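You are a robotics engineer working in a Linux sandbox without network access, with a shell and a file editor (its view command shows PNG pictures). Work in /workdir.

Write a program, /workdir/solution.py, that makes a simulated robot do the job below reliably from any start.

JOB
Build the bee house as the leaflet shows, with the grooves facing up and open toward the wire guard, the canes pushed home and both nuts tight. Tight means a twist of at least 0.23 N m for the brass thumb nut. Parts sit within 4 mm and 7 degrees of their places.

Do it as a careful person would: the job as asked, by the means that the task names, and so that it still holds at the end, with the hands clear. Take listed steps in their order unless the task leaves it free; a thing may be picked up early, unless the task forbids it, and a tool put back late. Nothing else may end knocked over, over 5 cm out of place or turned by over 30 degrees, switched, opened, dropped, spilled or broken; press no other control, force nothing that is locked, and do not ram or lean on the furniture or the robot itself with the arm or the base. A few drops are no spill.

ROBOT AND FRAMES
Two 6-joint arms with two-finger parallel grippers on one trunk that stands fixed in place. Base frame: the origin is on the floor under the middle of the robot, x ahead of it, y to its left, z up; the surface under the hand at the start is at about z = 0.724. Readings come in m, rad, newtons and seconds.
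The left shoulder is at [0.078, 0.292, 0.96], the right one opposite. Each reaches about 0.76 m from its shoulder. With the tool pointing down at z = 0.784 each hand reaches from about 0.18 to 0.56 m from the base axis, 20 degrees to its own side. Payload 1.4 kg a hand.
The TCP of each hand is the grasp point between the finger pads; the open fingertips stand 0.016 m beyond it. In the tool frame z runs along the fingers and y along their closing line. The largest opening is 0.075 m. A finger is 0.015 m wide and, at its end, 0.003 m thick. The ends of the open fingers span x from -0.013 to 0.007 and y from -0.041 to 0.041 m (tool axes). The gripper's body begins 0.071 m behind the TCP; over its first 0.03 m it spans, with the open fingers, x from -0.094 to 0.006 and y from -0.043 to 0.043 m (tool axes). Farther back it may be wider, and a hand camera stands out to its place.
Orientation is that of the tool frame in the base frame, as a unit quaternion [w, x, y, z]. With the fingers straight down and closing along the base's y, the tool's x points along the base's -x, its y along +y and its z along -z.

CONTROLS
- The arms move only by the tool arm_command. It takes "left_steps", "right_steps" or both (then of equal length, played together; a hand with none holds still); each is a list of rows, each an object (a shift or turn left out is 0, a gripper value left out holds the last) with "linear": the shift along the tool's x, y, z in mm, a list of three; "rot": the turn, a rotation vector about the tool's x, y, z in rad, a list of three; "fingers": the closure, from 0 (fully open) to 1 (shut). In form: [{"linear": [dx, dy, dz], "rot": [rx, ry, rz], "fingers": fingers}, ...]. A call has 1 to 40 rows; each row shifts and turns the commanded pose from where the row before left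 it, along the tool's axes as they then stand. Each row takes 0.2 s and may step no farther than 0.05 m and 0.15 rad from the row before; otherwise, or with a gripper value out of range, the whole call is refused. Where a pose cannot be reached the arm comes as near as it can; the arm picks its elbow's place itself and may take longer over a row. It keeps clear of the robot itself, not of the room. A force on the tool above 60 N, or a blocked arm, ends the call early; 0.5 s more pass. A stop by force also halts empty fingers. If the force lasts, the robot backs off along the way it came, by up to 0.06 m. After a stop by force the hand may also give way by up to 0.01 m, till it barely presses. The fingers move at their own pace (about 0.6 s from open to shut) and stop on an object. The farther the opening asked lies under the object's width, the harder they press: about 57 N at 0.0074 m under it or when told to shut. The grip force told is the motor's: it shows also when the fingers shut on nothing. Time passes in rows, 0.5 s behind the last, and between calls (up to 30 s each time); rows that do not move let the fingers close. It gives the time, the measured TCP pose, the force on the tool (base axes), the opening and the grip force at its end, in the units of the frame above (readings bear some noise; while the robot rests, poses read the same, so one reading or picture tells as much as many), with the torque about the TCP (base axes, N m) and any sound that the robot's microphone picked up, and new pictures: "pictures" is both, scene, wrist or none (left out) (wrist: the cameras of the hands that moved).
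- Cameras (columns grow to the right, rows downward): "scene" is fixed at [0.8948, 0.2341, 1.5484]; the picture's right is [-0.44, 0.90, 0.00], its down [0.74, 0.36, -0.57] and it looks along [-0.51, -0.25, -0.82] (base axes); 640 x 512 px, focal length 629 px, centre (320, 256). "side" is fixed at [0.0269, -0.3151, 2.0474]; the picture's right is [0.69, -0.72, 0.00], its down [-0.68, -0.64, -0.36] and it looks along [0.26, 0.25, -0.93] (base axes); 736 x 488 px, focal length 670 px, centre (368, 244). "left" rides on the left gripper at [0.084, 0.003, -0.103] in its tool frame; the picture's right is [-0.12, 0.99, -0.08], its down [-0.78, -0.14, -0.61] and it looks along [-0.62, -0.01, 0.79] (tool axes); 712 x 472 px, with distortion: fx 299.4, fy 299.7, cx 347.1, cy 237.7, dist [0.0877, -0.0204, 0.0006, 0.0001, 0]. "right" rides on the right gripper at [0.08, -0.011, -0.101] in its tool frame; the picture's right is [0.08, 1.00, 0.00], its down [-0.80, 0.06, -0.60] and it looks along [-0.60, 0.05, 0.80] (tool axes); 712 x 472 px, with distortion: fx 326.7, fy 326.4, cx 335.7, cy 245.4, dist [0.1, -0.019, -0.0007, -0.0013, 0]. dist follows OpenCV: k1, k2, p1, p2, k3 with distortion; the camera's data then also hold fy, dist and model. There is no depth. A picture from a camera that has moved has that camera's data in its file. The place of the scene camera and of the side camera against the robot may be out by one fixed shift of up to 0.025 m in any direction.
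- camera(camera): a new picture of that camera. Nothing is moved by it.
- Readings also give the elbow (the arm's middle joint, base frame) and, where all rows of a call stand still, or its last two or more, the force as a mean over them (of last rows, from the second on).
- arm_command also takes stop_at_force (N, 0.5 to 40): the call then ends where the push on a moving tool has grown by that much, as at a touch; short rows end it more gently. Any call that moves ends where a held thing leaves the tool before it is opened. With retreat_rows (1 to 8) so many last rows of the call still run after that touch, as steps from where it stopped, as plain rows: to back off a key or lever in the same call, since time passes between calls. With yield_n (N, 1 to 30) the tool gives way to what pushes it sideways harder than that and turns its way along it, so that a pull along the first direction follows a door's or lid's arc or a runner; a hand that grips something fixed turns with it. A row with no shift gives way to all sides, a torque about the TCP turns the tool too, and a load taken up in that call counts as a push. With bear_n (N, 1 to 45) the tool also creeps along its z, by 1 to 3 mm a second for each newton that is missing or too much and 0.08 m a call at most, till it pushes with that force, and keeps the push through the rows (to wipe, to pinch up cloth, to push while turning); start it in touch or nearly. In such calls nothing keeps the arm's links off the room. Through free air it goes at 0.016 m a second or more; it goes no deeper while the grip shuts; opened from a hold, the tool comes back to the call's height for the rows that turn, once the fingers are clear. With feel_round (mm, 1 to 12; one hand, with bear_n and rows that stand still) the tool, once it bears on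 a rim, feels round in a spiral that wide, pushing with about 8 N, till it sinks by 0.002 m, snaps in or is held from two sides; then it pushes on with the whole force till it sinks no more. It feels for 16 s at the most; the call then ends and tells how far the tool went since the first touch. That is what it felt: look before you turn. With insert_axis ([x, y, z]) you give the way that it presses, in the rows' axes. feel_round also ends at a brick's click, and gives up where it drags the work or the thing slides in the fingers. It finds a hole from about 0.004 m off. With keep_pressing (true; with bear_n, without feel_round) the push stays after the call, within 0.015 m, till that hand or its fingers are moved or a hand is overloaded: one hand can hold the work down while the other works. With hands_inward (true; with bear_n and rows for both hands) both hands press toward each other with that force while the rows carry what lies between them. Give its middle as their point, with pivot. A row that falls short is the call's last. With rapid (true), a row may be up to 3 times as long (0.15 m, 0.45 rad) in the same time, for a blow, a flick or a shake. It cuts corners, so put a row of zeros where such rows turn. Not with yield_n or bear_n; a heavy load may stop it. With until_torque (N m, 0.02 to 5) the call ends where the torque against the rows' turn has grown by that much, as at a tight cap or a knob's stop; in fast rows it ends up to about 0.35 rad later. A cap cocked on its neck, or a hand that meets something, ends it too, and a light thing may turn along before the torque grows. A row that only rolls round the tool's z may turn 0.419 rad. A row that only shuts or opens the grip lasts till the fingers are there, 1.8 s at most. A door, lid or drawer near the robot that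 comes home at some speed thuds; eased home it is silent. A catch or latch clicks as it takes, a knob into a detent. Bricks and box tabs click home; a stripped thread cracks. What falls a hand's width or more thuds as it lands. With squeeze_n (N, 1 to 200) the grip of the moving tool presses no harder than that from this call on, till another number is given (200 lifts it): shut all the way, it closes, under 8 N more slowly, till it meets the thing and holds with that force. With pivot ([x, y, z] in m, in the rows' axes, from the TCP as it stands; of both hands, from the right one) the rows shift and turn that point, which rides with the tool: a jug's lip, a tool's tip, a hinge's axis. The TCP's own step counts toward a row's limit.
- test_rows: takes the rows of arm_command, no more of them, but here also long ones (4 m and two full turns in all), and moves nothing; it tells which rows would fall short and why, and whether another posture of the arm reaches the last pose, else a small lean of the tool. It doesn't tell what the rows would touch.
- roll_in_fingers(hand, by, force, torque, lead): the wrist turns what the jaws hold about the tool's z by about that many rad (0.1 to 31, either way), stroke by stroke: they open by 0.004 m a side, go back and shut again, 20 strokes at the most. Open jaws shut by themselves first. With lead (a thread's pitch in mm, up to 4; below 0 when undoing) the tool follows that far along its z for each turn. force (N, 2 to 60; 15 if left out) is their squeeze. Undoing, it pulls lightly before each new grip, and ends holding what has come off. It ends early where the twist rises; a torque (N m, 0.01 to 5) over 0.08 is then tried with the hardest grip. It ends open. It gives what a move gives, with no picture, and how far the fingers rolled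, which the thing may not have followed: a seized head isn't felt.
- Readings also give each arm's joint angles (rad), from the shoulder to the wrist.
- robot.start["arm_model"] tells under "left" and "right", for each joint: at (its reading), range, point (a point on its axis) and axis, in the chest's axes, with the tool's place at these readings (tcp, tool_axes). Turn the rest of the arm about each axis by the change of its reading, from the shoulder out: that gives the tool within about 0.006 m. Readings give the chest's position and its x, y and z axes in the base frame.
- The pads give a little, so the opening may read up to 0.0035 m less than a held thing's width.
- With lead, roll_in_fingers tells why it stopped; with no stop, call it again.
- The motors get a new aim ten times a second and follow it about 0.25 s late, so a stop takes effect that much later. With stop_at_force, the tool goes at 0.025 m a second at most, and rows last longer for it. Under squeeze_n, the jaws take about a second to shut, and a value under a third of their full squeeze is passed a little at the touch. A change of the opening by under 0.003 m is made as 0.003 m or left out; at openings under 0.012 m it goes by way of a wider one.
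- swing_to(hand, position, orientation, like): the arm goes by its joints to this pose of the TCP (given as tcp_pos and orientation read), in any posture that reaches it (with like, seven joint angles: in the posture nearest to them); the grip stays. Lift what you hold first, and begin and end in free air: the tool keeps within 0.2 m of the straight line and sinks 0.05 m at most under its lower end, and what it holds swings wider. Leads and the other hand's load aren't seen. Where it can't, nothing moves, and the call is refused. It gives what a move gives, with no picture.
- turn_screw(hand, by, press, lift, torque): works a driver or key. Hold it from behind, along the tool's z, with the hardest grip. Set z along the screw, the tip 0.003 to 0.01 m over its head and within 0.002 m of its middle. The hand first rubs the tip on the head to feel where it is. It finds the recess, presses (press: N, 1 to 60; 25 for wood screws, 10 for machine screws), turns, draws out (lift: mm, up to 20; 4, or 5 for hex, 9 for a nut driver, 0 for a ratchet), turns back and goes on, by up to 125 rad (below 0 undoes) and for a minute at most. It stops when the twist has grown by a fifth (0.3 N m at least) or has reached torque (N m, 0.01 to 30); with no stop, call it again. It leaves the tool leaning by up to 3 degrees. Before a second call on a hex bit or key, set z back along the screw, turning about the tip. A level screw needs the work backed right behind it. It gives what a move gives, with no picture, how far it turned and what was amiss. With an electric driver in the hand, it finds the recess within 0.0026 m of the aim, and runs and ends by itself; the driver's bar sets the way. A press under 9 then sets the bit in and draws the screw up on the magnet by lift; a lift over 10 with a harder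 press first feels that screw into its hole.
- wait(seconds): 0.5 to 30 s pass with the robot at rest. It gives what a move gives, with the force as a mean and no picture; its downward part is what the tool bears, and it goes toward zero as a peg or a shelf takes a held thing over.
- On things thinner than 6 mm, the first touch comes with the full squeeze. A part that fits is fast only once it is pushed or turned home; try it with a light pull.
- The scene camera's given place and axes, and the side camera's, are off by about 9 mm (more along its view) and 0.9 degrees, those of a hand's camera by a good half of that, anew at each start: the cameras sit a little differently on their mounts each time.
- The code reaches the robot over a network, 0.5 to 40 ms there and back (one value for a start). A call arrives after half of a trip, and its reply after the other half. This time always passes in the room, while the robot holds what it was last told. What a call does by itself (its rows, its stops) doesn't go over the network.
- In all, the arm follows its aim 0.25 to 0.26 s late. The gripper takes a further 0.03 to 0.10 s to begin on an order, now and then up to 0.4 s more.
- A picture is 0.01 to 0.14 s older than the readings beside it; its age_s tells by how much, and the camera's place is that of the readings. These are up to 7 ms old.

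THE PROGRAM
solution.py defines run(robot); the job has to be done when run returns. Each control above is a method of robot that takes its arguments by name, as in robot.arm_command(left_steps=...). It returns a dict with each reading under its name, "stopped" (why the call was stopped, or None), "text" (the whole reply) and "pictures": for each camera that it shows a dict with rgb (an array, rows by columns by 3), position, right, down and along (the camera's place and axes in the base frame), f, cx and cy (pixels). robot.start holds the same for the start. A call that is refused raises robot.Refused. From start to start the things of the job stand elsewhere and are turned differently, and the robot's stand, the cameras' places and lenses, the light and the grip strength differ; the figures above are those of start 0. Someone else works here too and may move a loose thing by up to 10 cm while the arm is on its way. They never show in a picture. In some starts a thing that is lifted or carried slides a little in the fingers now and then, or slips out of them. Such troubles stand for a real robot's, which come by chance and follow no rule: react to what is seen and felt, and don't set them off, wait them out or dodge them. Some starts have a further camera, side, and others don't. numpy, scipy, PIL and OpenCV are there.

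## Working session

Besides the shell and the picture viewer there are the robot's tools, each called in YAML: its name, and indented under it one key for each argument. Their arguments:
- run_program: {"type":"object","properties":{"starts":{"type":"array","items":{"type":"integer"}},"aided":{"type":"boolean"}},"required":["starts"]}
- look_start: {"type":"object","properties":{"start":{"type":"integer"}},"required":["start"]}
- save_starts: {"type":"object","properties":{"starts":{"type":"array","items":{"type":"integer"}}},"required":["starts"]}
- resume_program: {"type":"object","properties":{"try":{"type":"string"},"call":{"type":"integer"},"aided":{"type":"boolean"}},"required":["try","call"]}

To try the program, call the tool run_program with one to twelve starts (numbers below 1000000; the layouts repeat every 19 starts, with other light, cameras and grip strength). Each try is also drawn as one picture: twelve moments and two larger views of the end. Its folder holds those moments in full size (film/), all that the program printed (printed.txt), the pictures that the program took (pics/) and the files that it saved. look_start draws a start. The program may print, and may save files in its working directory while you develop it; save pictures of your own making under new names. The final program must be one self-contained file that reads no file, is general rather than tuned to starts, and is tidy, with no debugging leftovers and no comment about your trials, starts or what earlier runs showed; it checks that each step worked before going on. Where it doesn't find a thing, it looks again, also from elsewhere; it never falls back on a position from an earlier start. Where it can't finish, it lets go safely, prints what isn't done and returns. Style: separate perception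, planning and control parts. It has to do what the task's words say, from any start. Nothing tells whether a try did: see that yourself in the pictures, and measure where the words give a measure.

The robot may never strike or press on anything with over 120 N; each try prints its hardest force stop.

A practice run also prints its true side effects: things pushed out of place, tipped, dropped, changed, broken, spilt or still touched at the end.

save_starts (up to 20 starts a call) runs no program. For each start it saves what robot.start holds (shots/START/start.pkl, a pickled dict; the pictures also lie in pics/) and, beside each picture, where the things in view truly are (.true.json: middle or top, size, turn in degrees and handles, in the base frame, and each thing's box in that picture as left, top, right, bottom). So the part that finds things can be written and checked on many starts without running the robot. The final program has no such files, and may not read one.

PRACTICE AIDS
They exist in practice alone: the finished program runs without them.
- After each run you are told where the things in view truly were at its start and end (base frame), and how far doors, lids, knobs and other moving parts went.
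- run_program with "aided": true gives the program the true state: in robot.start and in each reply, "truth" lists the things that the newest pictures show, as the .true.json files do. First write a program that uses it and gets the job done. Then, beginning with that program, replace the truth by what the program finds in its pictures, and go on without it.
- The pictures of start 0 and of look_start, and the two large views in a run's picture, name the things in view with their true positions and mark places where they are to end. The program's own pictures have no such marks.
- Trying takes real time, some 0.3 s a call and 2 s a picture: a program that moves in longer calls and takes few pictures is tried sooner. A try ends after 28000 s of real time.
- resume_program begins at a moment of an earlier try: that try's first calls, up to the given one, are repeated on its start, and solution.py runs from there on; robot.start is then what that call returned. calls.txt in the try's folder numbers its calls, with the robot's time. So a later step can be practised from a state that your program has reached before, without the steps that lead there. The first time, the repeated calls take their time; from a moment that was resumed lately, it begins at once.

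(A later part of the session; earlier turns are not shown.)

```bash
cd /workdir && cat src/70_job.py
```

```text
# =============================================================================
# Control: the job
# =============================================================================

# The tool poses (x, y, z, yaw, tilt) from which the hands first look over the table.
SURVEY = {
    "left": [(290, 130, 930, 0, -15), (400, 150, 930, -10, 5), (290, 330, 930, 0, -20), (300, 250, 930, 55, 5),
             (440, 340, 930, 0, 0), (400, 330, 920, -60, 15), (300, 360, 930, -10, 20), (500, 300, 930, 0, 15)],
    "right": [(250, -240, 950, -50, 10), (250, -245, 930, 0, -12), (380, -170, 930, -10, 0), (330, -170, 920, 60, 10),
              (290, -70, 930, 0, -15), (400, -70, 930, 10, 10), (350, -100, 920, -45, 20), (300, -170, 930, 0, 20)],
}


def survey(robot, hands):
    """Views of the whole table from both hands."""
    views = [hand.view for hand in hands]
    for places in zip(*(SURVEY[hand.side] for hand in hands)):
        rows = [hand.rows(hand.paced(hand.joints_for(straight(hand.pose, pose(*place) @ DOWN)), 230))
                for hand, place in zip(hands, places)]
        count = max(map(len, rows)) + 1
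        left, right = (some + [{"linear": [0, 0, 0]}] * (count - len(some)) for some in rows)
        reply = robot.arm_command(left_steps=left, right_steps=right, pictures="wrist")
        for hand in hands:
            hand.read(reply)
            views.append(View(hand.picture, hand.arm, hand.joints, hand.width))
    return views


class Builder:
    """Carries out the steps with both hands, looking before and after each."""

    PATIENCE = 7  # setbacks that one step may have
    FREE_TURNS = 4.5  # turns that a nut surely runs before it meets the roof
    TIGHT = 0.36  # N m as the wrist reads it, with room for the friction of its joint

    def __init__(self, robot):
        self.robot = robot
        self.hands = [Hand(robot, side) for side in ("left", "right")]
        self.room = Room(survey(robot, self.hands))
        self.planner = Planner(self.room, self.hands)
        self.steps = leaflet_steps()
        self.free_turns = {}

    @property
    def floor(self):
        return self.room.all(FLOOR)[0]

    def look(self, hands, doubts):
        """Corrects the hands, their loads and the parts in view by a picture from each hand."""
        for hand in hands:
            picture = hand.picture or self.robot.camera(camera=hand.side)["pictures"][hand.side]
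            hand.view = View(picture, hand.arm, hand.joints, hand.width, self.planner.other(hand).solids)
            hand.drift, hand.picture = np.eye(4), None
            if hand.held:
                hand.held.attach(hand.view)
        headings = {part: part.pose[:3, 0] for part in [*doubts, *(hand.held for hand in hands if hand.held)]}
        fit = self.room.observe([hand.view for hand in hands], doubts)
        for hand in hands:
            hand.drift = twist(untwist(hand.view.pose @ inverse(hand.arm.tool(hand.joints) @ hand.arm.mount())))
            if hand.held:
                hand.held.attach(hand)
        trace_look(self, hands, doubts, fit)
        for part, heading in headings.items():
            if dot(heading, part.pose[:3, 0]) < (0.98 if part.parent in hands else 0):
                raise Setback(f"the {part.shape.name} is turned otherwise than planned")
        return fit

    def travel(self, hand, tool, width=None, picture=False):
        """Takes a hand to a pose by a free way; the other hand makes room if it has to."""
        solids = arm_solids(hand.arm, hand.arm.joints(tool), tool, OPEN, hand.load)
        near = self.planner.berth(hand, solids[None])[0] < 30
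        way = None if near else self.planner.route(hand, tool, width or hand.width)
        if way is None:
            if tool is not self.planner.homes[hand]:
                self.park(self.planner.other(hand))
            way = self.planner.route(hand, tool, width or hand.width)
        if way is None:
            raise Setback(f"no free way for the {hand.side} hand")
        hand.fly(way, width, picture=picture)

    def park(self, hand):
        if norm((hand.pose - self.planner.homes[hand])[:3, 3]) > 20:
            self.travel(hand, self.planner.homes[hand])

    def watch(self, hand, point, parts, skip=0, height=70):
        """Brings a hand's camera to where it sees these parts; tells whether there is such a place."""
        for tool in self.planner.viewpoints(hand, point, parts, height)[skip:skip + 3]:
            if norm((tool - hand.pose)[:3, 3]) < 30 and np.trace(tool[:3, :3].T @ hand.pose[:3, :3]) > 2.95:
                return True
            if self.planner.route(hand, tool, hand.width) is not None:
                self.travel(hand, tool, None if hand.held else OPEN, picture=True)
                return True
        return False

    def search(self, shape, near=(400, 0)):
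        """Looks for one more part of a shape: from three sides round a place, then all over the table."""
        places = np.array(list(itertools.product((250, 450, 650), range(-480, 480, 190))))
        places = sorted(places[self.planner.inland(places) > -120], key=lambda place: norm(place - near))
        goals, views = next(filter(None, self.steps), []), []
        seats = [floor.pose @ goal.at(distance) for floor in self.room.all(FLOOR)
                 for goal in goals if goal.shape is shape for distance in np.arange(0, goal.gates[0], 8)]
        for number, place in enumerate(np.array([near] * 3 + places)):
            ghosts = [Part(shape, pose(*place + offset, self.room.table))
                      for offset in itertools.product((-70, 0, 70), repeat=2)]
            skip = 6 * number * (number < 3) + self.planner.setbacks % 4
            for hand in sorted(self.hands, key=lambda hand: norm(hand.arm.base[:2] - place)):
                if not hand.held and self.watch(hand, ghosts[4].middle, ghosts, skip, height=160):
                    self.look([hand], {})
                    views, area = views[-2:] + [hand.view], (place - 140, place + 140)
                    found = len(views) > 1 and self.room.detect_fallen(
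                        shape, views, *area, seats * (number < 3), slanted=number == 2 and shape in FLAT_PARTS)
                    if found := found or number > 1 and self.room.detect(shape, views, 1, *area):
                        self.room.resolve(found, views)
                        return found[0]
                    break
        raise Setback(f"no {shape.name} is to be seen")

    def find_again(self, part):
        """Searches for a part that is not where it was; what it carries has gone with it."""
        family, parts, clutter = self.room.family(part), self.room.parts, self.room.clutter
        self.room.parts = [other for other in parts if other not in family]
        self.room.clutter = np.concatenate([clutter, solids_of(family)])
        try:
            found = self.search(assembly(part, family), part.middle[:2])
        finally:
            self.room.parts, self.room.clutter = parts, clutter
        part.pose, part.direction_proof, part.failed_grasps = found.pose, found.direction_proof, []

    def confirm(self, hand, part):
        """Looks at a resting part; if it is not where it was, it is searched for."""
        doubt = (1, 0.5, 0, 3, 0, 0.5) if part.parent else (15, 2, 0, 0, 0, 1) if part.shape is CANE else NUDGED
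        if self.look([hand], {part: TUMBLED if part.face else doubt}).quality(part) < 0.5:
            self.relocate([hand], part.parent or part)

    def check_house(self, eyes, doubts=()):
        """Looks at the house with some hands, and finds it again if it has been moved."""
        doubts = {self.floor: NUDGED, **dict(doubts)}
        if (fit := self.look(eyes, doubts)).quality(self.floor, unseen=1.0) >= 0.5:
            return fit
        self.relocate(eyes, self.floor)
        return self.look(eyes, doubts)

    def relocate(self, eyes, part):
        """Seeks a part more widely in new pictures, and then all over the table."""
        if self.look(eyes, {part: PUSHED}).quality(part) < 0.55:
            self.find_again(part)
            raise Setback(f"the {part.shape.name} has been moved")

    def grip(self, hand, part, grasp, skew=0):
        """Looks at a part from just above and shuts the fingers on it; a grasp counts as failed until it holds."""
        opening = opening_for(part, skew)
        part.failed_grasps.append(grasp)
        self.travel(hand, shift(z=42) @ part.pose @ grasp, opening, picture=True)
        self.confirm(hand, part)
        tool = part.pose @ grasp
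        hand.glide(shift(z=30) @ tool, tool)
        trace("   at grip", (inverse(tool) @ hand.pose)[:3, 3])
        hand.set_width(0)
        trace("   width", hand.width)
        if not grasps_on(part.shape, part.face).holds(hand.width):
            hand.set_width(opening)
            hand.glide(shift(z=42) @ tool)
            raise Setback(f"the grasp of the {part.shape.name} failed")
        part.failed_grasps.pop()
        part.cramped = False

    def pick(self, hand, part, grasp, skew=0):
        """Grips a part and lifts it clear of what it rests in."""
        self.grip(hand, part, grasp, skew)
        hand.held, hand.held_width, part.pose = part, hand.width, part.pose @ swivel(grasp, skew)
        part.attach(hand)
        part.local = shift(y=-transform(inverse(hand.pose), part.middle)[1]) @ part.local
        unsure = bool(skew) or part.shape is BLOCK
        lift = 100 if part.shape in WALLS else 35
        if part.overlaps([self.floor]):
            lift = max(self.room.table + ROD_TOP + 20 - part.pose[2, 3], 35)
        hand.glide(shift(z=lift) @ hand.pose, speed=120, picture=unsure)
        if unsure:
            self.look([hand], {})

    def let_go(self, hand, parent, width, *way):
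        hand.set_width(width)
        hand.held.attach(parent)
        hand.held = None
        hand.glide(*way, speed=140, picture=True)

    def put_down(self, hand, spot):
        part = hand.held
        self.travel(hand, shift(z=35) @ spot @ inverse(part.local), picture=True)
        self.look([hand], {})
        tool = spot @ inverse(part.local)
        hand.glide(shift(z=25) @ tool, shift(z=-1.5) @ tool)
        self.let_go(hand, None, GRASPS[part.shape].opening, shift(z=42) @ tool)
        part.pose = spot
        self.confirm(hand, part)

    def move(self, part, hand, grasp, spot):
        self.pick(hand, part, grasp)
        self.put_down(hand, spot)

    def shove(self, hand, part, touch, run_up, move):
        """Pushes a flat part over the table with the shut fingers."""
        self.travel(hand, shift(z=40) @ part.pose @ touch, 0, picture=True)
        self.confirm(hand, part)
        tool = part.pose @ touch
        hand.glide(shift(z=30) @ tool, tool)
        hand.glide(move @ run_up @ tool, speed=60)
        part.pose = shift(*transform(hand.pose - run_up @ tool, 16 * Z)[:2]) @ part.pose
        trace("   slid", hand.force, coordinates(part.pose))
        hand.glide(part.pose @ touch, shift(z=40) @ part.pose @ touch, picture=True)
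        self.relocate([hand], part)
        trace("   slid", coordinates(part.pose))

    def set_upright(self, part):
        """Takes a fallen part one move nearer to upright; where it cannot be grasped, it is pushed into the open."""
        if move := self.planner.righting(part):
            return self.move(part, *move)
        effort, hand, *plan = self.planner.shove(part)
        if effort == np.inf:
            raise Setback(f"the {part.shape.name} cannot be set upright")
        self.shove(hand, part, *plan)

    def tool_at(self, hand, goal, distance):
        return self.floor.pose @ goal.at(distance) @ inverse(hand.held.local)

    def pass_gate(self, hand, goal, gate, eyes):
        """Takes the held part through a gate; while it is held up, it is drawn back, looked at and tried again."""
        part = hand.held
        on_rod = part.shape not in (CANE, *WALLS)
        ends = np.outer([-1, 1], X * (ROD_X * (part.shape is not NUT) if on_rod else part.shape.bounds[1, 0]))

        def lag_behind(frame):
            return (transform(inverse(self.floor.pose) @ part.pose - frame, ends) @ goal.way_out).max()

        for attempt in range(18 if on_rod else 7):
            if attempt == (1 if part.shape is CANE else 4):
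                self.add_witness(eyes, part)
            doubts = {part: SLID_IN_HAND} if attempt and len(eyes) > 1 and part.shape not in (NUT, ROOF) else {}
            way = entry(goal, gate, unit(-part.local[0, :3] * [1, 1, 0]), attempt)
            if (attempt % 3 == 1 if on_rod else attempt) or (attempt == 0 and part.shape in (ROOF, NUT, *WALLS)):
                hand.glide(self.floor.pose @ shift(*7 * goal.way_out) @ way[0] @ inverse(part.local), picture=True)
                self.check_house(eyes, doubts)
                trace("   before", coordinates(inverse(self.floor.pose @ shift(*7 * goal.way_out) @ way[0]) @ part.pose))
                if lag_behind(way[0]) > 20:
                    break
            tools = self.floor.pose @ way @ inverse(part.local)
            hand.glide(shift(*rotate(self.floor.pose, 4 * goal.way_out)) @ tools[0], tools[0])
            if norm(hand.force) < 3:
                hand.trim()
            hand.play(hand.joints_for(tools), picture=not on_rod)
            if not on_rod:
                self.check_house(eyes)
            trace("   fed", attempt, lag_behind(way[-1]), _offset(self, part, goal)[1], hand.force)
            if lag_behind(way[-1]) < (6 if part.shape is CANE else 4.5):
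                return
            hand.glide(shift(*rotate(self.floor.pose, 8 * goal.way_out)) @ hand.pose)
        hand.glide(self.tool_at(hand, goal, goal.clear))
        raise Setback(f"the {part.shape.name} does not go in")

    def add_witness(self, eyes, part):
        """Lets the other hand look on too; tells whether it has joined."""
        other = self.planner.other(eyes[0])
        if joins := other not in eyes and self.watch(other, (part.middle + self.floor.middle) / 2, [part, self.floor]):
            eyes.append(other)
        return joins

    def push_home(self, goal):
        """Pushes a part into its seat with the shut fingers, and looks where it ends."""
        hand, tool = self.planner.push(goal.part, goal)

        def tool_at(distance):
            return self.floor.pose @ goal.at(distance) @ tool

        self.travel(hand, tool_at(max(goal.gap + 16, goal.slack + 10)), 0, picture=True)
        self.inspect([hand], goal, 1)
        hand.glide(tool_at(-10), speed=45, picture=True)
        goal.part.local = goal.seat
        self.check_house([hand])
        lag = max(transform(hand.pose - tool_at(0), 16 * Z) @ rotate(self.floor.pose, goal.way_out), 0)
        trace("   pushed", transform(hand.pose - tool_at(0), 16 * Z), hand.force)
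        goal.part.local = goal.at(lag)
        hand.glide(tool_at(lag + 22), picture=True)
        self.inspect([hand], goal, 0.2 if goal.shape in WALLS else 5)

    def inspect(self, eyes, goal, doubt):
        """Looks where a part sits that has been let go; along its way it may be off by the doubt."""
        part, play = goal.part, np.clip(doubt / 5, 1, 2.5)
        fit = self.check_house(eyes, {part: np.r_[np.where(goal.way_out, doubt, play), 1, min(doubt, 3), play]})
        trace("   placed", fit.quality(part), coordinates(inverse(goal.seat) @ part.local))
        if fit.found[part] < 0.45 * fit.seen[part] - 5:
            part.attach(None)
            goal.part = None
            self.find_again(part)
            raise Setback(f"the {part.shape.name} has not stayed in its place")

    def seat(self, goal):
        """Makes sure that a fitted part is home; if it will not go, it counts as loose again."""
        for limit in (2, 2.5, 3):
            if goal.gap > limit:
                self.push_home(goal)
        if goal.gap > 4:
            goal.part.attach(None)
            goal.part = None
            raise Setback(f"the {goal.shape.name} does not go home")

    def fit(self, hand, goal):
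        """Brings the held part into its seat and lets go of it."""
        part = hand.held
        risk = self.planner.fitting(hand, part, goal, inverse(part.local)[None])
        part.local = part.local @ inverse(alike_turns(part.shape)[risk.argmin()])
        self.travel(hand, self.tool_at(hand, goal, goal.clear), picture=True)
        eyes = [hand]
        if part.shape in (ROOF, NUT):
            self.add_witness(eyes, part)
        if self.check_house(eyes).quality(part) < 0.5 and self.add_witness(eyes, part):
            self.check_house(eyes, {part: SLID_IN_HAND})
        trace("   hover", coordinates(inverse(self.floor.pose @ goal.at(goal.clear)) @ part.pose), "grasp", coordinates(inverse(part.local) @ DOWN))
        for gate in goal.gates:
            self.pass_gate(hand, goal, gate, eyes)
        distance = self.planner.release_distance(hand, goal)
        distance = max(distance + 4, 40) if part.shape is CANE else distance - 0.5
        hand.glide(self.tool_at(hand, goal, distance))
        trace("   release", distance, *_offset(self, part, goal), hand.force)
        left_out = (inverse(self.floor.pose) @ part.pose - goal.seat)[:3, 3] @ goal.way_out if part.shape is CANE else 0
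        away = shift(z=ROD_TOP + 35 - transform(inverse(self.floor.pose), hand.pose[:3, 3])[2]) @ hand.pose
        self.let_go(hand, self.floor, GRASPS[part.shape].width + 7, away)
        goal.part, part.local = part, goal.at(left_out)
        self.inspect(eyes, goal, 5 + goal.gap / 5)

    def bring_floor_near(self, place):
        """Clears a work place and slides the house toward it."""
        def near(aim):
            return norm((coordinates(self.floor.pose)[[0, 1, 3]] - aim) @ np.linalg.inv(WORK_SPREAD)) < 1.4

        for hand in self.hands:
            if hand.held:
                self.put_down(hand, self.planner.resting_place(hand))
        for nut in self.room.loose(NUT):
            if move := not nut.face and self.planner.clearing(nut):
                self.move(nut, *move)
        end = place
        for _ in range(6):
            if near(end):
                return
            frames, end = self.planner.floor_path(place)
            if near(end):
                return
            hand, grasp, count = self.planner.stroke(frames)
            trace("stroke", hand.side, coordinates(grasp @ DOWN), count)
            self.park(self.planner.other(hand))
            self.drag(hand, grasp, frames[1:count])

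    def drag(self, hand, grasp, frames):
        """Slides the house along some poses, pushing on where its friction holds the soft arm back."""
        self.grip(hand, self.floor, grasp)
        self.floor.attach(hand)
        tools, force = frames @ inverse(self.floor.local), np.zeros(3)
        try:
            hand.glide(*tools, speed=70)
            while norm(miss := transform(tools[-1] - hand.pose, 9 * Z) * [1, 1, 0]) > 6 and norm(force) < 9:
                trace("   dragged", hand.force, force, miss)
                force += unit(miss) * min(0.17 * norm(miss), 5)
                hand.glide(tools[-1], speed=50, force=force)
            trace("   dragged", hand.force, force, miss)
            hand.glide(hand.pose)
        finally:
            x, y, _, yaw = coordinates(self.floor.pose @ shift(z=70))[:4]
            self.floor.local, self.floor.parent = pose(x, y, frames[0, 2, 3], yaw), None
            hand.set_width(GRASPS[FLOOR].opening)
        hand.glide(shift(z=75) @ hand.pose, picture=True)
        self.relocate([hand], self.floor)
        trace("   floor", coordinates(self.floor.pose))

    def turn(self, hand, tools, firm):
        """Turns a nut by one stroke; tells the largest twist and the last pose that was reached.

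        A firm stroke bears down, so that the house stays put, and goes in steps that shorten as the twist
        rises. It ends where the twist is enough, or where it levels off or drops because the pads slip.
        """
        hand.set_width(0, squeeze_n=200 if firm else 15)
        path, done, twists = hand.pressing(hand.joints_for(tools), -Z * (14 if firm else 3)), 0, [0.0]
        held = GRASPS[NUT].holds(hand.width)
        while held and done < len(path) - 1 and twists[-1] < self.TIGHT:
            if np.sum(np.array(twists) > 0.2) >= 7 or max(twists) > max(twists[-1] + 0.11, 0.22):
                break
            count = len(path) if not firm else 3 if done > 3 and max(twists[-3:]) < 0.12 else 1
            start, done = done, min(done + count, len(path) - 1)
            hand.play(path[[start, *range(start, done + 1)]])
            twists.append(hand.torque)
            trace("   turned", firm, done, hand.torque, hand.force)
        hand.glide(hand.pose)
        hand.set_width(GRASPS[NUT].width + 11, squeeze_n=200)
        if not held:
            raise Setback("the grasp of the nut failed")
        return max(twists), done

    def tighten(self, nut):
        """Runs a nut down with a light grip, then turns it firmly until the wrist feels enough twist."""
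        hand, stroke = self.planner.sweep(nut)
        self.park(self.planner.other(hand))
        self.travel(hand, shift(*nut.pose[:3, 3] + 40 * Z) @ stroke[0], GRASPS[NUT].opening, picture=True)
        self.check_house([hand])
        hand.glide(shift(*nut.pose[:3, 3] + 25 * Z) @ stroke[0], shift(*nut.pose[:3, 3]) @ stroke[0], picture=True)
        slips, largest = 0, 0.0
        for _ in range(600 // len(stroke)):
            self.check_house([hand], {nut: ON_THREAD})
            gap, tools = nut.local[2, 3] - WALL_TOP - ROOF.level, shift(*nut.pose[:3, 3]) @ stroke
            trace("  nut", hand.side, len(stroke), gap, (hand.pose - tools[0])[:3, 3], coordinates(self.floor.pose)[[0, 1, 3]])
            firm = self.free_turns[nut] <= 0 or gap < 1 or largest > 0.1
            self.free_turns[nut] = 0 if firm else self.free_turns[nut] - len(stroke) / 50
            largest, done = self.turn(hand, tools, firm)
            hand.play(hand.joints_for(tools[done::-1]), picture=True)
            hand.trim()
            slips += firm and largest > 0.8 * self.TIGHT
            if firm and largest >= self.TIGHT or slips == 2:
                return hand.glide(shift(z=35) @ tools[0])
        raise Setback("the nut does not get tight")

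    def take_next(self, goals):
        """Takes up a part for one of these goals, or first sets it upright or brings it within reach."""
        for part in self.room.parts:
            if part.face and not part.parent:
                return self.set_upright(part)
        cost, part, hand, grasp = self.planner.choose(goals)
        trace("PLAN", part.shape.name, hand.side, cost, coordinates(part.pose)[[0, 1, 3]], coordinates(grasp @ DOWN)[[0, 3, 4]])
        risk = self.planner.taking(hand, part, part.pose, grasp[None])[0] if cost < np.inf else cost
        if risk > 7 and part.shape in FLAT_PARTS:
            remedies = {self.pick: self.planner.skewed_grasp(part), self.shove: self.planner.shove(part)}
            remedy, (effort, helper, *plan) = min(remedies.items(), key=lambda item: item[1][0])
            if effort < risk:
                trace("slide", remedy.__name__, risk, effort, helper.side, plan[-1][:2, 3] if len(plan) > 2 else plan[-1], coordinates(part.pose @ plan[0] @ DOWN))
                return remedy(helper, part, *plan)
        if risk > 12 and not part.cramped:
            part.cramped = True
            return self.take_next(goals)
        if cost == np.inf:
            if part in self.room.astray:
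                self.find_again(part)
            raise Setback(f"the {part.shape.name} is out of reach")
        self.pick(hand, part, grasp)

    def advance(self, goals):
        """Reaches one of these goals and takes it off the list."""
        for _ in range(12):
            for goal in goals:
                if not goal.part:
                    goal.adopt([part for part in self.room.all(goal.shape) if not part.parent], self.floor)
                if goal.part:
                    self.seat(goal)
                    return goals.remove(goal)
            hand = next((hand for hand in self.hands if hand.held), None)
            if not hand:
                self.take_next(goals)
                continue
            goal, spot = self.planner.destination(hand, goals)
            if spot is None:
                self.fit(hand, goal)
            else:
                self.put_down(hand, spot)
        raise Setback(f"no grasp suits the {goals[0].shape.name}")

    def take_stock(self):
        """Searches for what has slipped out of a hand or has not been seen yet."""
        for hand in self.hands:
            if hand.held and hand.width < hand.held_width / 2:
                part, hand.held = hand.held, None
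                part.attach(None)
                self.find_again(part)
        while missing := self.room.missing():
            self.search(missing[0], *(part.middle[:2] for part in self.room.all(missing[0])[:1]))

    def persist(self, task, *arguments):
        """Carries out a task, trying it again after a setback."""
        for self.planner.setbacks in range(self.PATIENCE + 1):
            save(self)
            try:
                self.take_stock()
                return task(*arguments)
            except (Setback, self.robot.Refused) as setback:
                trace("SETBACK", setback)
                if self.planner.setbacks == self.PATIENCE:
                    raise Setback(setback) from None

    def build(self):
        """Follows the leaflet; the first nut is tightened once more after the second."""
        for goals in filter(None, self.steps):
            if goals[0].shape in WORK_PLACES:
                self.persist(self.bring_floor_near, WORK_PLACES[goals[0].shape])
            while goals:
                self.persist(self.advance, goals)
        nuts = self.room.all(NUT)
        self.free_turns = dict.fromkeys(nuts, self.FREE_TURNS)
        for nut in nuts + nuts[:1]:
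            self.persist(self.tighten, nut)

    def withdraw(self):
        """Sets down what the hands still hold and takes them clear."""
        for hand in self.hands:
            with contextlib.suppress(Setback):
                if hand.held:
                    self.put_down(hand, self.planner.resting_place(hand))
            with contextlib.suppress(Setback):
                if hand.held:
                    hand.glide(shift(z=self.room.table - hand.held.solids[..., 2].min()) @ hand.pose, stop_at_force=6)
            with contextlib.suppress(Setback):
                if hand.held:
                    self.let_go(hand, None, GRASPS[hand.held.shape].opening, shift(z=60) @ hand.pose)
                self.park(hand)


def run(robot):
    builder = Builder(robot)
    try:
        builder.build()
        print("The bee house is built and both nuts are tight.")
    except Exception as reason:
        left = [f"fitting a {goal.shape.name}" for goals in builder.steps for goal in goals] + ["tightening the nuts"]
        print(f"Stopped: {reason}. Not done: {', '.join(dict.fromkeys(left))}.")
        trace("Traceback", _tb.format_exc(-3))
    builder.withdraw()
```

```bash
cd /workdir && for d in runs/07[0-8]_start*; do f=$d/trace.txt; [ -f $f ] || f=$(find $d -name trace.txt | head -1); [ -f "$f" ] && grep -A8 "slide pick" $f | grep -E "slide pick|at grip|width|SETBACK" | awk -v d=$(basename $d) '/slide pick/{printf "\n%s %s", d, $0; next} {printf " | %s", $0}' ; done | sed 's/  */ /g' | cut -c1-220; echo; grep -n "def skewed_grasp" -A32 src/50_planning.py; grep -n "def swivel" -B12 -A8 src/50_planning.py
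```

```text
075_start186 68 slide pick 11.81 1.36 right 14 [260.7 -346.1 746.6 53.9 -0.10 -0.11] | 70 at grip [0.29 1.2 -0.58] | 71 width 45.40
075_start186 88 slide pick inf 1.86 right 21 [193.5 -498.6 746.7 -16.7 10.1 -0.04] | 91 at grip [0.80 0.76 0.51] | 92 width 45.40 | 93 SETBACK no free way for the right hand
075_start187 95 slide pick inf 2.79 right 28 [224.3 -298.7 746.4 59.1 -15.0 0.10] | 97 at grip [0.49 1.5 1.4] | 98 width 43.90
075_start188 147 slide pick 12.37 1.90 right -14 [238.9 -317.3 750.1 -80.5 10.0 -0.07] | 149 at grip [0.10 -1.2 -0.25] | 150 width 44.30
077_start196 123 slide pick inf 4.73 left -28 [629.6 376.0 736.9 64.6 40.4 -0.29] | 125 at grip [0.54 1.2 0.16] | 126 width 44.30
078_start199 67 slide pick 10.21 2.44 right -28 [273.3 -186.9 740.3 -47.2 0.09 -0.09] | 69 at grip [0.91 -2.2 0.89] | 70 width 50.80 | 72 SETBACK the grasp of the pale tray failed
078_start199 72 slide pick 10.50 3.38 right 28 [290.4 -192.8 740.3 8.9 -0.04 -0.11] | 75 at grip [-3.1 -6.7 -14.8] | 76 width 0.00 | 78 SETBACK the grasp of the pale tray failed
078_start199 78 slide pick 9.42 2.26 left -21 [270.4 -184.9 741.4 -53.6 20.1 -0.07] | 81 at grip [0.92 -2.6 -0.11] | 82 width 52.10 | 84 SETBACK the grasp of the pale tray failed
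078_start199 84 slide pick 10.40 2.90 left -28 [269.2 -182.3 740.2 -60.4 40.0 -0.05] | 86 at grip [-0.25 -1.0 -0.58] | 87 width 50.80 | 89 SETBACK the grasp of the pale tray failed
078_start199 115 slide pick inf 1.77 right -14 [225.6 -497.4 740.5 -85.8 30.0 -0.04] | 117 at grip [-2.9 0.35 -9.8] | 118 width 0.00 | 120 SETBACK the grasp of the dark tray failed
078_start199 120 slide pick inf 1.84 right -21 [226.0 -500.6 739.9 -92.8 0.02 -0.02] | 120 SETBACK no free way for the right hand
078_start199 120 slide pick inf 2.83 right -14 [220.0 -479.0 740.5 -85.8 30.0 -0.02]

443:    def skewed_grasp(self, part):
444-        """The best grasp askew, which turns a flat part as the fingers shut: (cost, hand, grasp, skew)."""
445-        grasps, options = GRASPS[part.shape], []
446-        for skew in (-28, -21, -14, 14, 21, 28):
447-            turns = swivel(grasps.tools, skew)
448-            gap = gaps(placed(part.pose @ turns, part.shape.solids), self.obstacles(part)[:-1])
449-            costs = self.takings(part, part.pose, turns @ grasps.tools, skew) + grasps.costs + 6 * np.exp(-gap / 3)
450-            side, number = np.unravel_index(costs.argmin(), costs.shape)
451-            options.append((costs.min() + abs(skew) / 14, self.hands[side], turns[number] @ grasps.tools[number], skew))
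452-        return min(options, key=lambda option: option[0])
453-
454-    def shove(self, part):
455-        """How to push a part to where it is easier to take: (cost, hand, tool pose behind it, its run-up, shift)."""
456-        grasps, obstacles, options = GRASPS[part.shape], self.obstacles(part), []
457-        yaw, tilt, back = combinations(range(0, 360, 15), range(-30, 51, 10), (16, 24))
458-        distances, awkward = np.arange(0, 170, 15), (np.abs(tilt) + back) / 40 + np.abs(np.cos(np.radians(yaw)))
459-        level = pose(*part.middle[:2], self.room.table, coordinates(part.pose)[3])
460-        heights = max(part.middle[2] - self.room.table - 7, 5) + np.abs(tilt) / 9
461-        for side, slant in itertools.product(range(4), (-12, 0, 12)):
462-            frame = level @ pose(yaw=90 * side)
463-            depth = -transform(inverse(frame), part.solids)[..., 0].min()
464-            heading = rotate(frame @ pose(yaw=slant), X)
465-            moves = shift(*np.outer(heading, distances))
466-            tips = frame @ pose(-depth - back, -(depth + back) * np.radians(slant), heights, yaw, tilt)
467-            tools = tips @ DOWN @ shift(z=-16)
468-            gap, inland = gaps(placed(moves, part.solids), obstacles[:-1]), self.inland(transform(moves, part.middle))
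469-            least_gap = min(gap[0] - 1, 6) if gap[0] > 1 else gap[0] - 5
470-            moves = moves[np.logical_and.accumulate((gap > least_gap) & (inland > min(inland[0] - 1, 30)))]
471-            ends = moves @ level @ shift(*-part.shape.bounds.mean(0)[:2])
472-            there = (self.takings(part, ends, grasps.tools) + grasps.costs).min((0, 2))
473-            for hand in self.hands:
474-                first = risks(hand.arm, shift(z=np.array([[0], [40]])) @ tools, 0, self.obstacles()).max(0)
475-                along = np.maximum.accumulate(np.maximum(risks(hand.arm, moves[:, None] @ tools, 0, obstacles), first))
142-    """The grasps of a shape that rests so; those of a fallen one slant enough for a quarter turn."""
143-    if not face:
144-        return GRASPS[shape]
145-    rest = shape.rests[0 if face in ENDS else face]
146-    low, high = max(np.sort(transform(rest, shape.boxes), 1), key=lambda box: box[1, 2])
147-    places = places_along([max(high[0] - 14, 0)], high[2] - 12.5, 99)
148-    tilts = (-120, -105, -90, -75, -55, -50, -45, -30, -15, 0, 20, 35, 40, 45)
149-    grasps = Grasps(high[1] - low[1], GRASPS[shape].opening, places, tilts=tilts)
150-    grasps.tools = inverse(rest) @ grasps.tools
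151-    return grasps
152-
153-
154:def swivel(grasps, skew):
155-    """The turn, in a part's frame, about the upright through the finger pads of each grasp."""
156-    pads = transform(grasps, 9 * Z)
157-    return shift(*pads.T) @ pose(yaw=skew) @ shift(*-pads.T)
158-
159-
160-def opening_for(part, skew):
161-    return GRASPS[part.shape].opening + 0.6 * abs(skew) - 7 * part.cramped
162-
```

```bash
cd /workdir && ./tr 078_start204 | grep -v "worth\|trim" | awk '$1>=120 && $1<=145' | cut -c1-200 | head -60
```

```text
121    fed 0 1.20 [0.02 -0.73 0.00] [-0.30 -0.20 0.20]
122    release -0.50 1.48 [-0.37 0.28 0.00] [0.20 -0.30 1.1]
124     look r [-0.40 0.40 -0.85] *flor:0.89/291 *daay:0.88/315 paay:0.88/215 shll:0.71/120 roof:0.83/225
124    placed 0.88 [-0.37 0.43 0.14 -0.09 0.28 -0.09]
124 PLAN cane block right 1.32 [290.7 -68.6 22.4] [16.4 -0.00 10.0]
125     look r [0.05 -0.54 -0.62] *cack:0.93/156 flor:0.69/131 daay:0.57/102 loll:0.71/105 paay:0.58/95
126    at grip [-0.75 0.23 0.94]
127    width 44.40
128     look r [-0.76 0.28 -0.39] *cack:0.91/142 shll:0.83/108 wack:0.81/102 daay:0.50/59 loll:0.67/65
128 SETBACK the cane block is turned otherwise than planned
129     look r [0.83 -0.23 -0.15] *cack:0.91/143 flor:0.80/128 roof:0.78/106 paay:0.50/20 nuut:0.73/41
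129 SETBACK the cane block is turned otherwise than planned
130     look r [-0.79 0.68 -0.63] *cack:0.89/144 flor:0.85/204 daay:0.84/122 paay:0.89/139 daay:0.57/25
130 SETBACK the cane block is turned otherwise than planned
131     look r [0.40 -0.57 -0.15] *cack:0.90/144 flor:0.81/128 roof:0.80/115 paay:0.62/31 paay:0.35/10
131 SETBACK the cane block is turned otherwise than planned
132     look r [-1.3 0.43 -0.48] *cack:0.90/143 flor:0.85/231 daay:0.85/86 paay:0.85/107 roof:0.76/86
135     look r [-0.02 0.19 -0.91] *cack:0.91/156 flor:0.86/209 daay:0.85/103 paay:0.86/108 roof:0.60/51
135 PLAN cane block right 0.94 [294.3 -122.4 108.3] [-5.8 -0.00 40.0]
136     look r [-1.2 0.90 -0.70] *cack:0.87/147 flor:0.82/226 loll:0.51/17 paay:0.73/55 wack:0.73/22
137    at grip [1.5 1.2 1.4]
138    width 44.10
139     look r [-0.83 0.91 -0.73] *cack:0.84/93 flor:0.77/224 loll:0.47/19 wack:0.71/26 daay:0.64/36
140     look r [1.0 0.39 0.10] *cack:0.82/93 flor:0.90/103 roof:0.81/127 cack:0.74/30 paay:0.57/9
143     look r [-0.02 0.47 -0.62] *cack:0.88/145 cane:0.69/41 flor:0.87/101 roof:0.80/134 paay:0.54/11
143 PLAN cane block right 1.11 [261.8 8.1 109.5] [13.5 -0.00 30.0]
144     look r [1.1 -0.26 -0.41] *cack:0.91/143 flor:0.86/80 roof:0.78/189 cane:0.68/60 cane:0.71/30
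145    at grip [1.0 0.76 1.8]
```

```bash
cd /workdir && grep -n "direction_proof\|def direction\|def facing\|def orient" -r src | cut -c1-200; sed -n '/def observe/,/^    def [a-z_]*(/p' src/40_room.py
```

```text
src/40_room.py:111:    def orient(self, block, views):
src/40_room.py:113:        block.direction_proof += sum(bore_evidence(block, view, self.hiders(block)) for view in views)
src/40_room.py:114:        if block.direction_proof < 0:
src/40_room.py:115:            block.local, block.direction_proof = block.local @ BLOCK.half_turn, -block.direction_proof
src/50_planning.py:414:        doubt = 50 * (part.shape is BLOCK and part.direction_proof < 6 - self.setbacks / 2)
src/20_shapes.py:268:        self.direction_proof, self.failed_grasps, self.cramped = 0.0, [], False
src/70_job.py:129:        part.pose, part.direction_proof, part.failed_grasps = found.pose, found.direction_proof, []
    def observe(self, views, doubts):
        """Brings fresh views and the parts in them into agreement; some parts may be farther off, by their doubts.

        A thing on the table that the views do not confirm keeps its pose, and is sought more widely next time.
        """
        priors = {item: item.local for item in self.parts + views}
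        held = [part for part in self.parts if part.parent in views]
        resting = [part for part in self.parts if not self.base(part).parent and part.shape is not CANE_RACK]
        shown, sighted = [], []
        for view in views:
            worth = {part: view_worth(part, view, self.hiders(part)) for part in resting}
            best = [part for part in sorted(worth, key=worth.get, reverse=True)[:7] if worth[part] > 25]
            marks = [part for part in best if self.base(part) not in self.astray]
            witnessed = len(views) > 1 and any(part.parent is view for part in held)
            trace("    worth", sum(map(worth.get, marks)))
            if sum(map(worth.get, marks)) > (650 if witnessed else 150):
                seek(view, marks, [view], self.parts, CAMERA_SHIFT)
                sighted.append(view)
            shown += best
        doubts = ({part: self.looseness(part) for part in held} | doubts
                  | {part: PUSHED for part in map(self.base, shown) if part in self.astray})
        for part, spreads in doubts.items():
            family = [part] + [child for child in shown if child.parent is part]
            if spreads is SLID_IN_HAND:
                pads = part.parent.pose @ inverse(part.parent.arm.mount()) @ shift(z=9)
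                seek(part, family, views, self.parts, SWUNG_IN_HAND, pads)
                priors[part] = part.local
            placed_by_witness = part in held and sighted and part.parent not in sighted
            seek(part, family, [part.parent] if placed_by_witness else sighted or views, self.parts, spreads)
            if placed_by_witness:
                seek(part.parent, family, sighted, self.parts, CAMERA_SHIFT)
        parts = list(dict.fromkeys([*doubts, *shown]))
        bases = list(dict.fromkeys(map(self.base, parts)))
        spreads = {part: np.maximum(self.looseness(part), doubts.get(part, 0)) for part in parts + bases}
        cameras = dict.fromkeys(views, CAMERA_DRIFT)
        fit = Fit(parts, views, self.parts, spreads | cameras, (2.5, 1.5, 1, 0.5, 0.5), priors)
        unconfirmed = {part for part in bases if not part.parent and fit.quality(part, unseen=1.0) < 0.5}
        self.astray = self.astray - set(bases) | unconfirmed
        for part in spreads:
            if self.base(part) in unconfirmed:
                part.local = priors[part]
            elif part in self.loose(BLOCK) and fit.quality(part) > 0.6:
                self.orient(part, views)
        return fit
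```

```bash
cd /workdir && cat ov; ./ov 078_start204 0.9 o0125_r o0128_r o0129_r o0130_r o0131_r o0132_r 2>&1 | tail -2
```

```text
#!/bin/bash
# ov RUN scale name...   (o0013_l, k0013_left ...)
cd /workdir; rm -f tmp/a.png; python3 - "$@" <<'P'
import sys,glob,cv2,numpy as np,tools
d=sorted(glob.glob(f'runs/{sys.argv[1]}*'))[-1];ims=[]
for n in sys.argv[3:]:
    n,*crop=n.split(':');im=cv2.imread(f'{d}/{n}.jpg')
    if n[0]=='k': im=cv2.resize(im[::-1,::-1] if 'scene' not in n else im,None,fx=2,fy=2,interpolation=cv2.INTER_CUBIC)
    if crop: x0,y0,x1,y1=map(int,crop);im=im[y0:y1,x0:x1]
    ims.append(im)
sc=float(sys.argv[2]);tools.montage(ims,min(len(ims),max(1,int(1900/(ims[0].shape[1]*sc)))),'tmp/a.png',sc)
P
```

```bash
cd /workdir && ./ov 078_start204 0.44 o0125_r o0128_r o0129_r o0130_r o0131_r o0132_r; grep -n "def bore_evidence" -A28 src/30_perception.py src/40_room.py | cut -d- -f3- ; sed -n 108,117p src/40_room.py; sed -n 405,442p src/50_planning.py
```

```text
src/40_room.py:32:def bore_evidence(block, view, hiders):
    """How strongly a view tells that a block's bores are in its front end rather than in its back."""
    evidence = 0.0
    for end in (-1, 1):
        grid = [(51 * end, y + dy, BORE_Z + dz) for y in (-BORE_Y, 0, BORE_Y) for dy in (-2, 0, 2) for dz in (0, 2, 4)]
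        points = transform(block.pose, grid)
        sight = view.eye - points[13]
        size = 12 * view.focal * end * dot(sight, block.pose[:3, 0]) / dot(sight, sight)
        if size > 4 and view.shows(points, hiders).all():
            left, middle, right = sample(view.colours, view.project(points))[:, 0].reshape(3, -1).mean(1) + 5
            evidence -= end * min(size - 3, 9) * np.clip((0.8 - max(left, right) / middle) / 0.12, -1, 1)
    return evidence


def mesh_evidence(wall, views, hiders):
    """How much fine detail the views show on a wall's faces."""
    details = [np.zeros(1)]
    for view in views:
        side = np.sign(transform(inverse(wall.pose), view.eye)[1])
        points = transform(wall.pose, [(x, 4 * side, z) for x in range(-56, 57, 4) for z in range(30, 77, 3)])
        shown = view.shows(points, hiders) & (np.abs(unit(view.eye - points) @ wall.pose[:3, 1]) > 0.2)
        details.append(norm(sample(edge_field(view.colours), view.project(points))[shown, :2]))
    return np.concatenate(details).mean()


class Room:
    """The table's height, the parts on it and the obstacles round them."""

    LOW, HIGH = np.array([120.0, -680.0]), np.array([840.0, 560.0])
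            elif part.shape is LOADED_RACK:
                self.unload(part, views)

    def orient(self, block, views):
        """Turns a block's model round if the views so far show its bores at the other end."""
        block.direction_proof += sum(bore_evidence(block, view, self.hiders(block)) for view in views)
        if block.direction_proof < 0:
            block.local, block.direction_proof = block.local @ BLOCK.half_turn, -block.direction_proof

    def unload(self, rack, views):
                _, there, onward = self.stopovers(part, goal)
                option[0] = np.minimum(direct, first + (there + onward[:, None, None]).min(0, initial=np.inf))
        costs, _, _, part = min(options, key=lambda option: option[0].min())
        side, number = np.unravel_index(costs.argmin(), costs.shape)
        return costs.min(), part, self.hands[side], GRASPS[part.shape].tools[number]

    def destination(self, hand, goals):
        """The goal that suits a held part best, and where to put it down first for a new grasp or a closer look."""
        part, grasp = hand.held, inverse(hand.held.local)[None]
        doubt = 50 * (part.shape is BLOCK and part.direction_proof < 6 - self.setbacks / 2)
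        options = [(self.fitting(hand, part, goal, grasp).min() + doubt + 4 * self.setbacks * self.chance.random(),
                    goal, None) for goal in goals if goal.shape is part.shape]
        for _, goal, _ in list(options):
            if min(option[0] for option in options) > self.REGRASP:
                spots, _, onward = self.stopovers(part, goal)
                costs = self.taking(hand, part, spots, grasp)[:, 0] + np.minimum(onward, 100)
                options += [(cost, goal, spot) for cost, spot in zip(costs, spots)]
        cost, goal, spot = min(options, key=lambda option: option[0])
        if cost == np.inf:
            raise Setback(f"the {part.shape.name} can neither be fitted nor put down")
        return goal, spot

    def resting_place(self, hand):
        spots = self.free_slots() if hand.held.shape in WALLS else self.free_spots(hand.held)
        costs = self.taking(hand, hand.held, spots, inverse(hand.held.local)[None])
        if costs.min(initial=np.inf) == np.inf:
            raise Setback(f"there is no room to put the {hand.held.shape.name} down")
        return spots[costs.argmin()]

    def release_distance(self, hand, goal):
        """How near to its seat a hand can bring its part and still open without jolting the house."""
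        floor, = self.room.all(FLOOR)
        distances = np.arange(goal.slack + 1.0)
        tools = floor.pose @ goal.at(distances) @ inverse(hand.held.local)
        solids = arm_solids(hand.arm, hand.arm.joints(tools), tools, GRASPS[goal.shape].width + 7)
        free = gaps(solids, self.obstacles(hand.held)) > (4.5 if goal.shape in WALLS else 2)
        return distances[free].min(initial=goal.slack)
```

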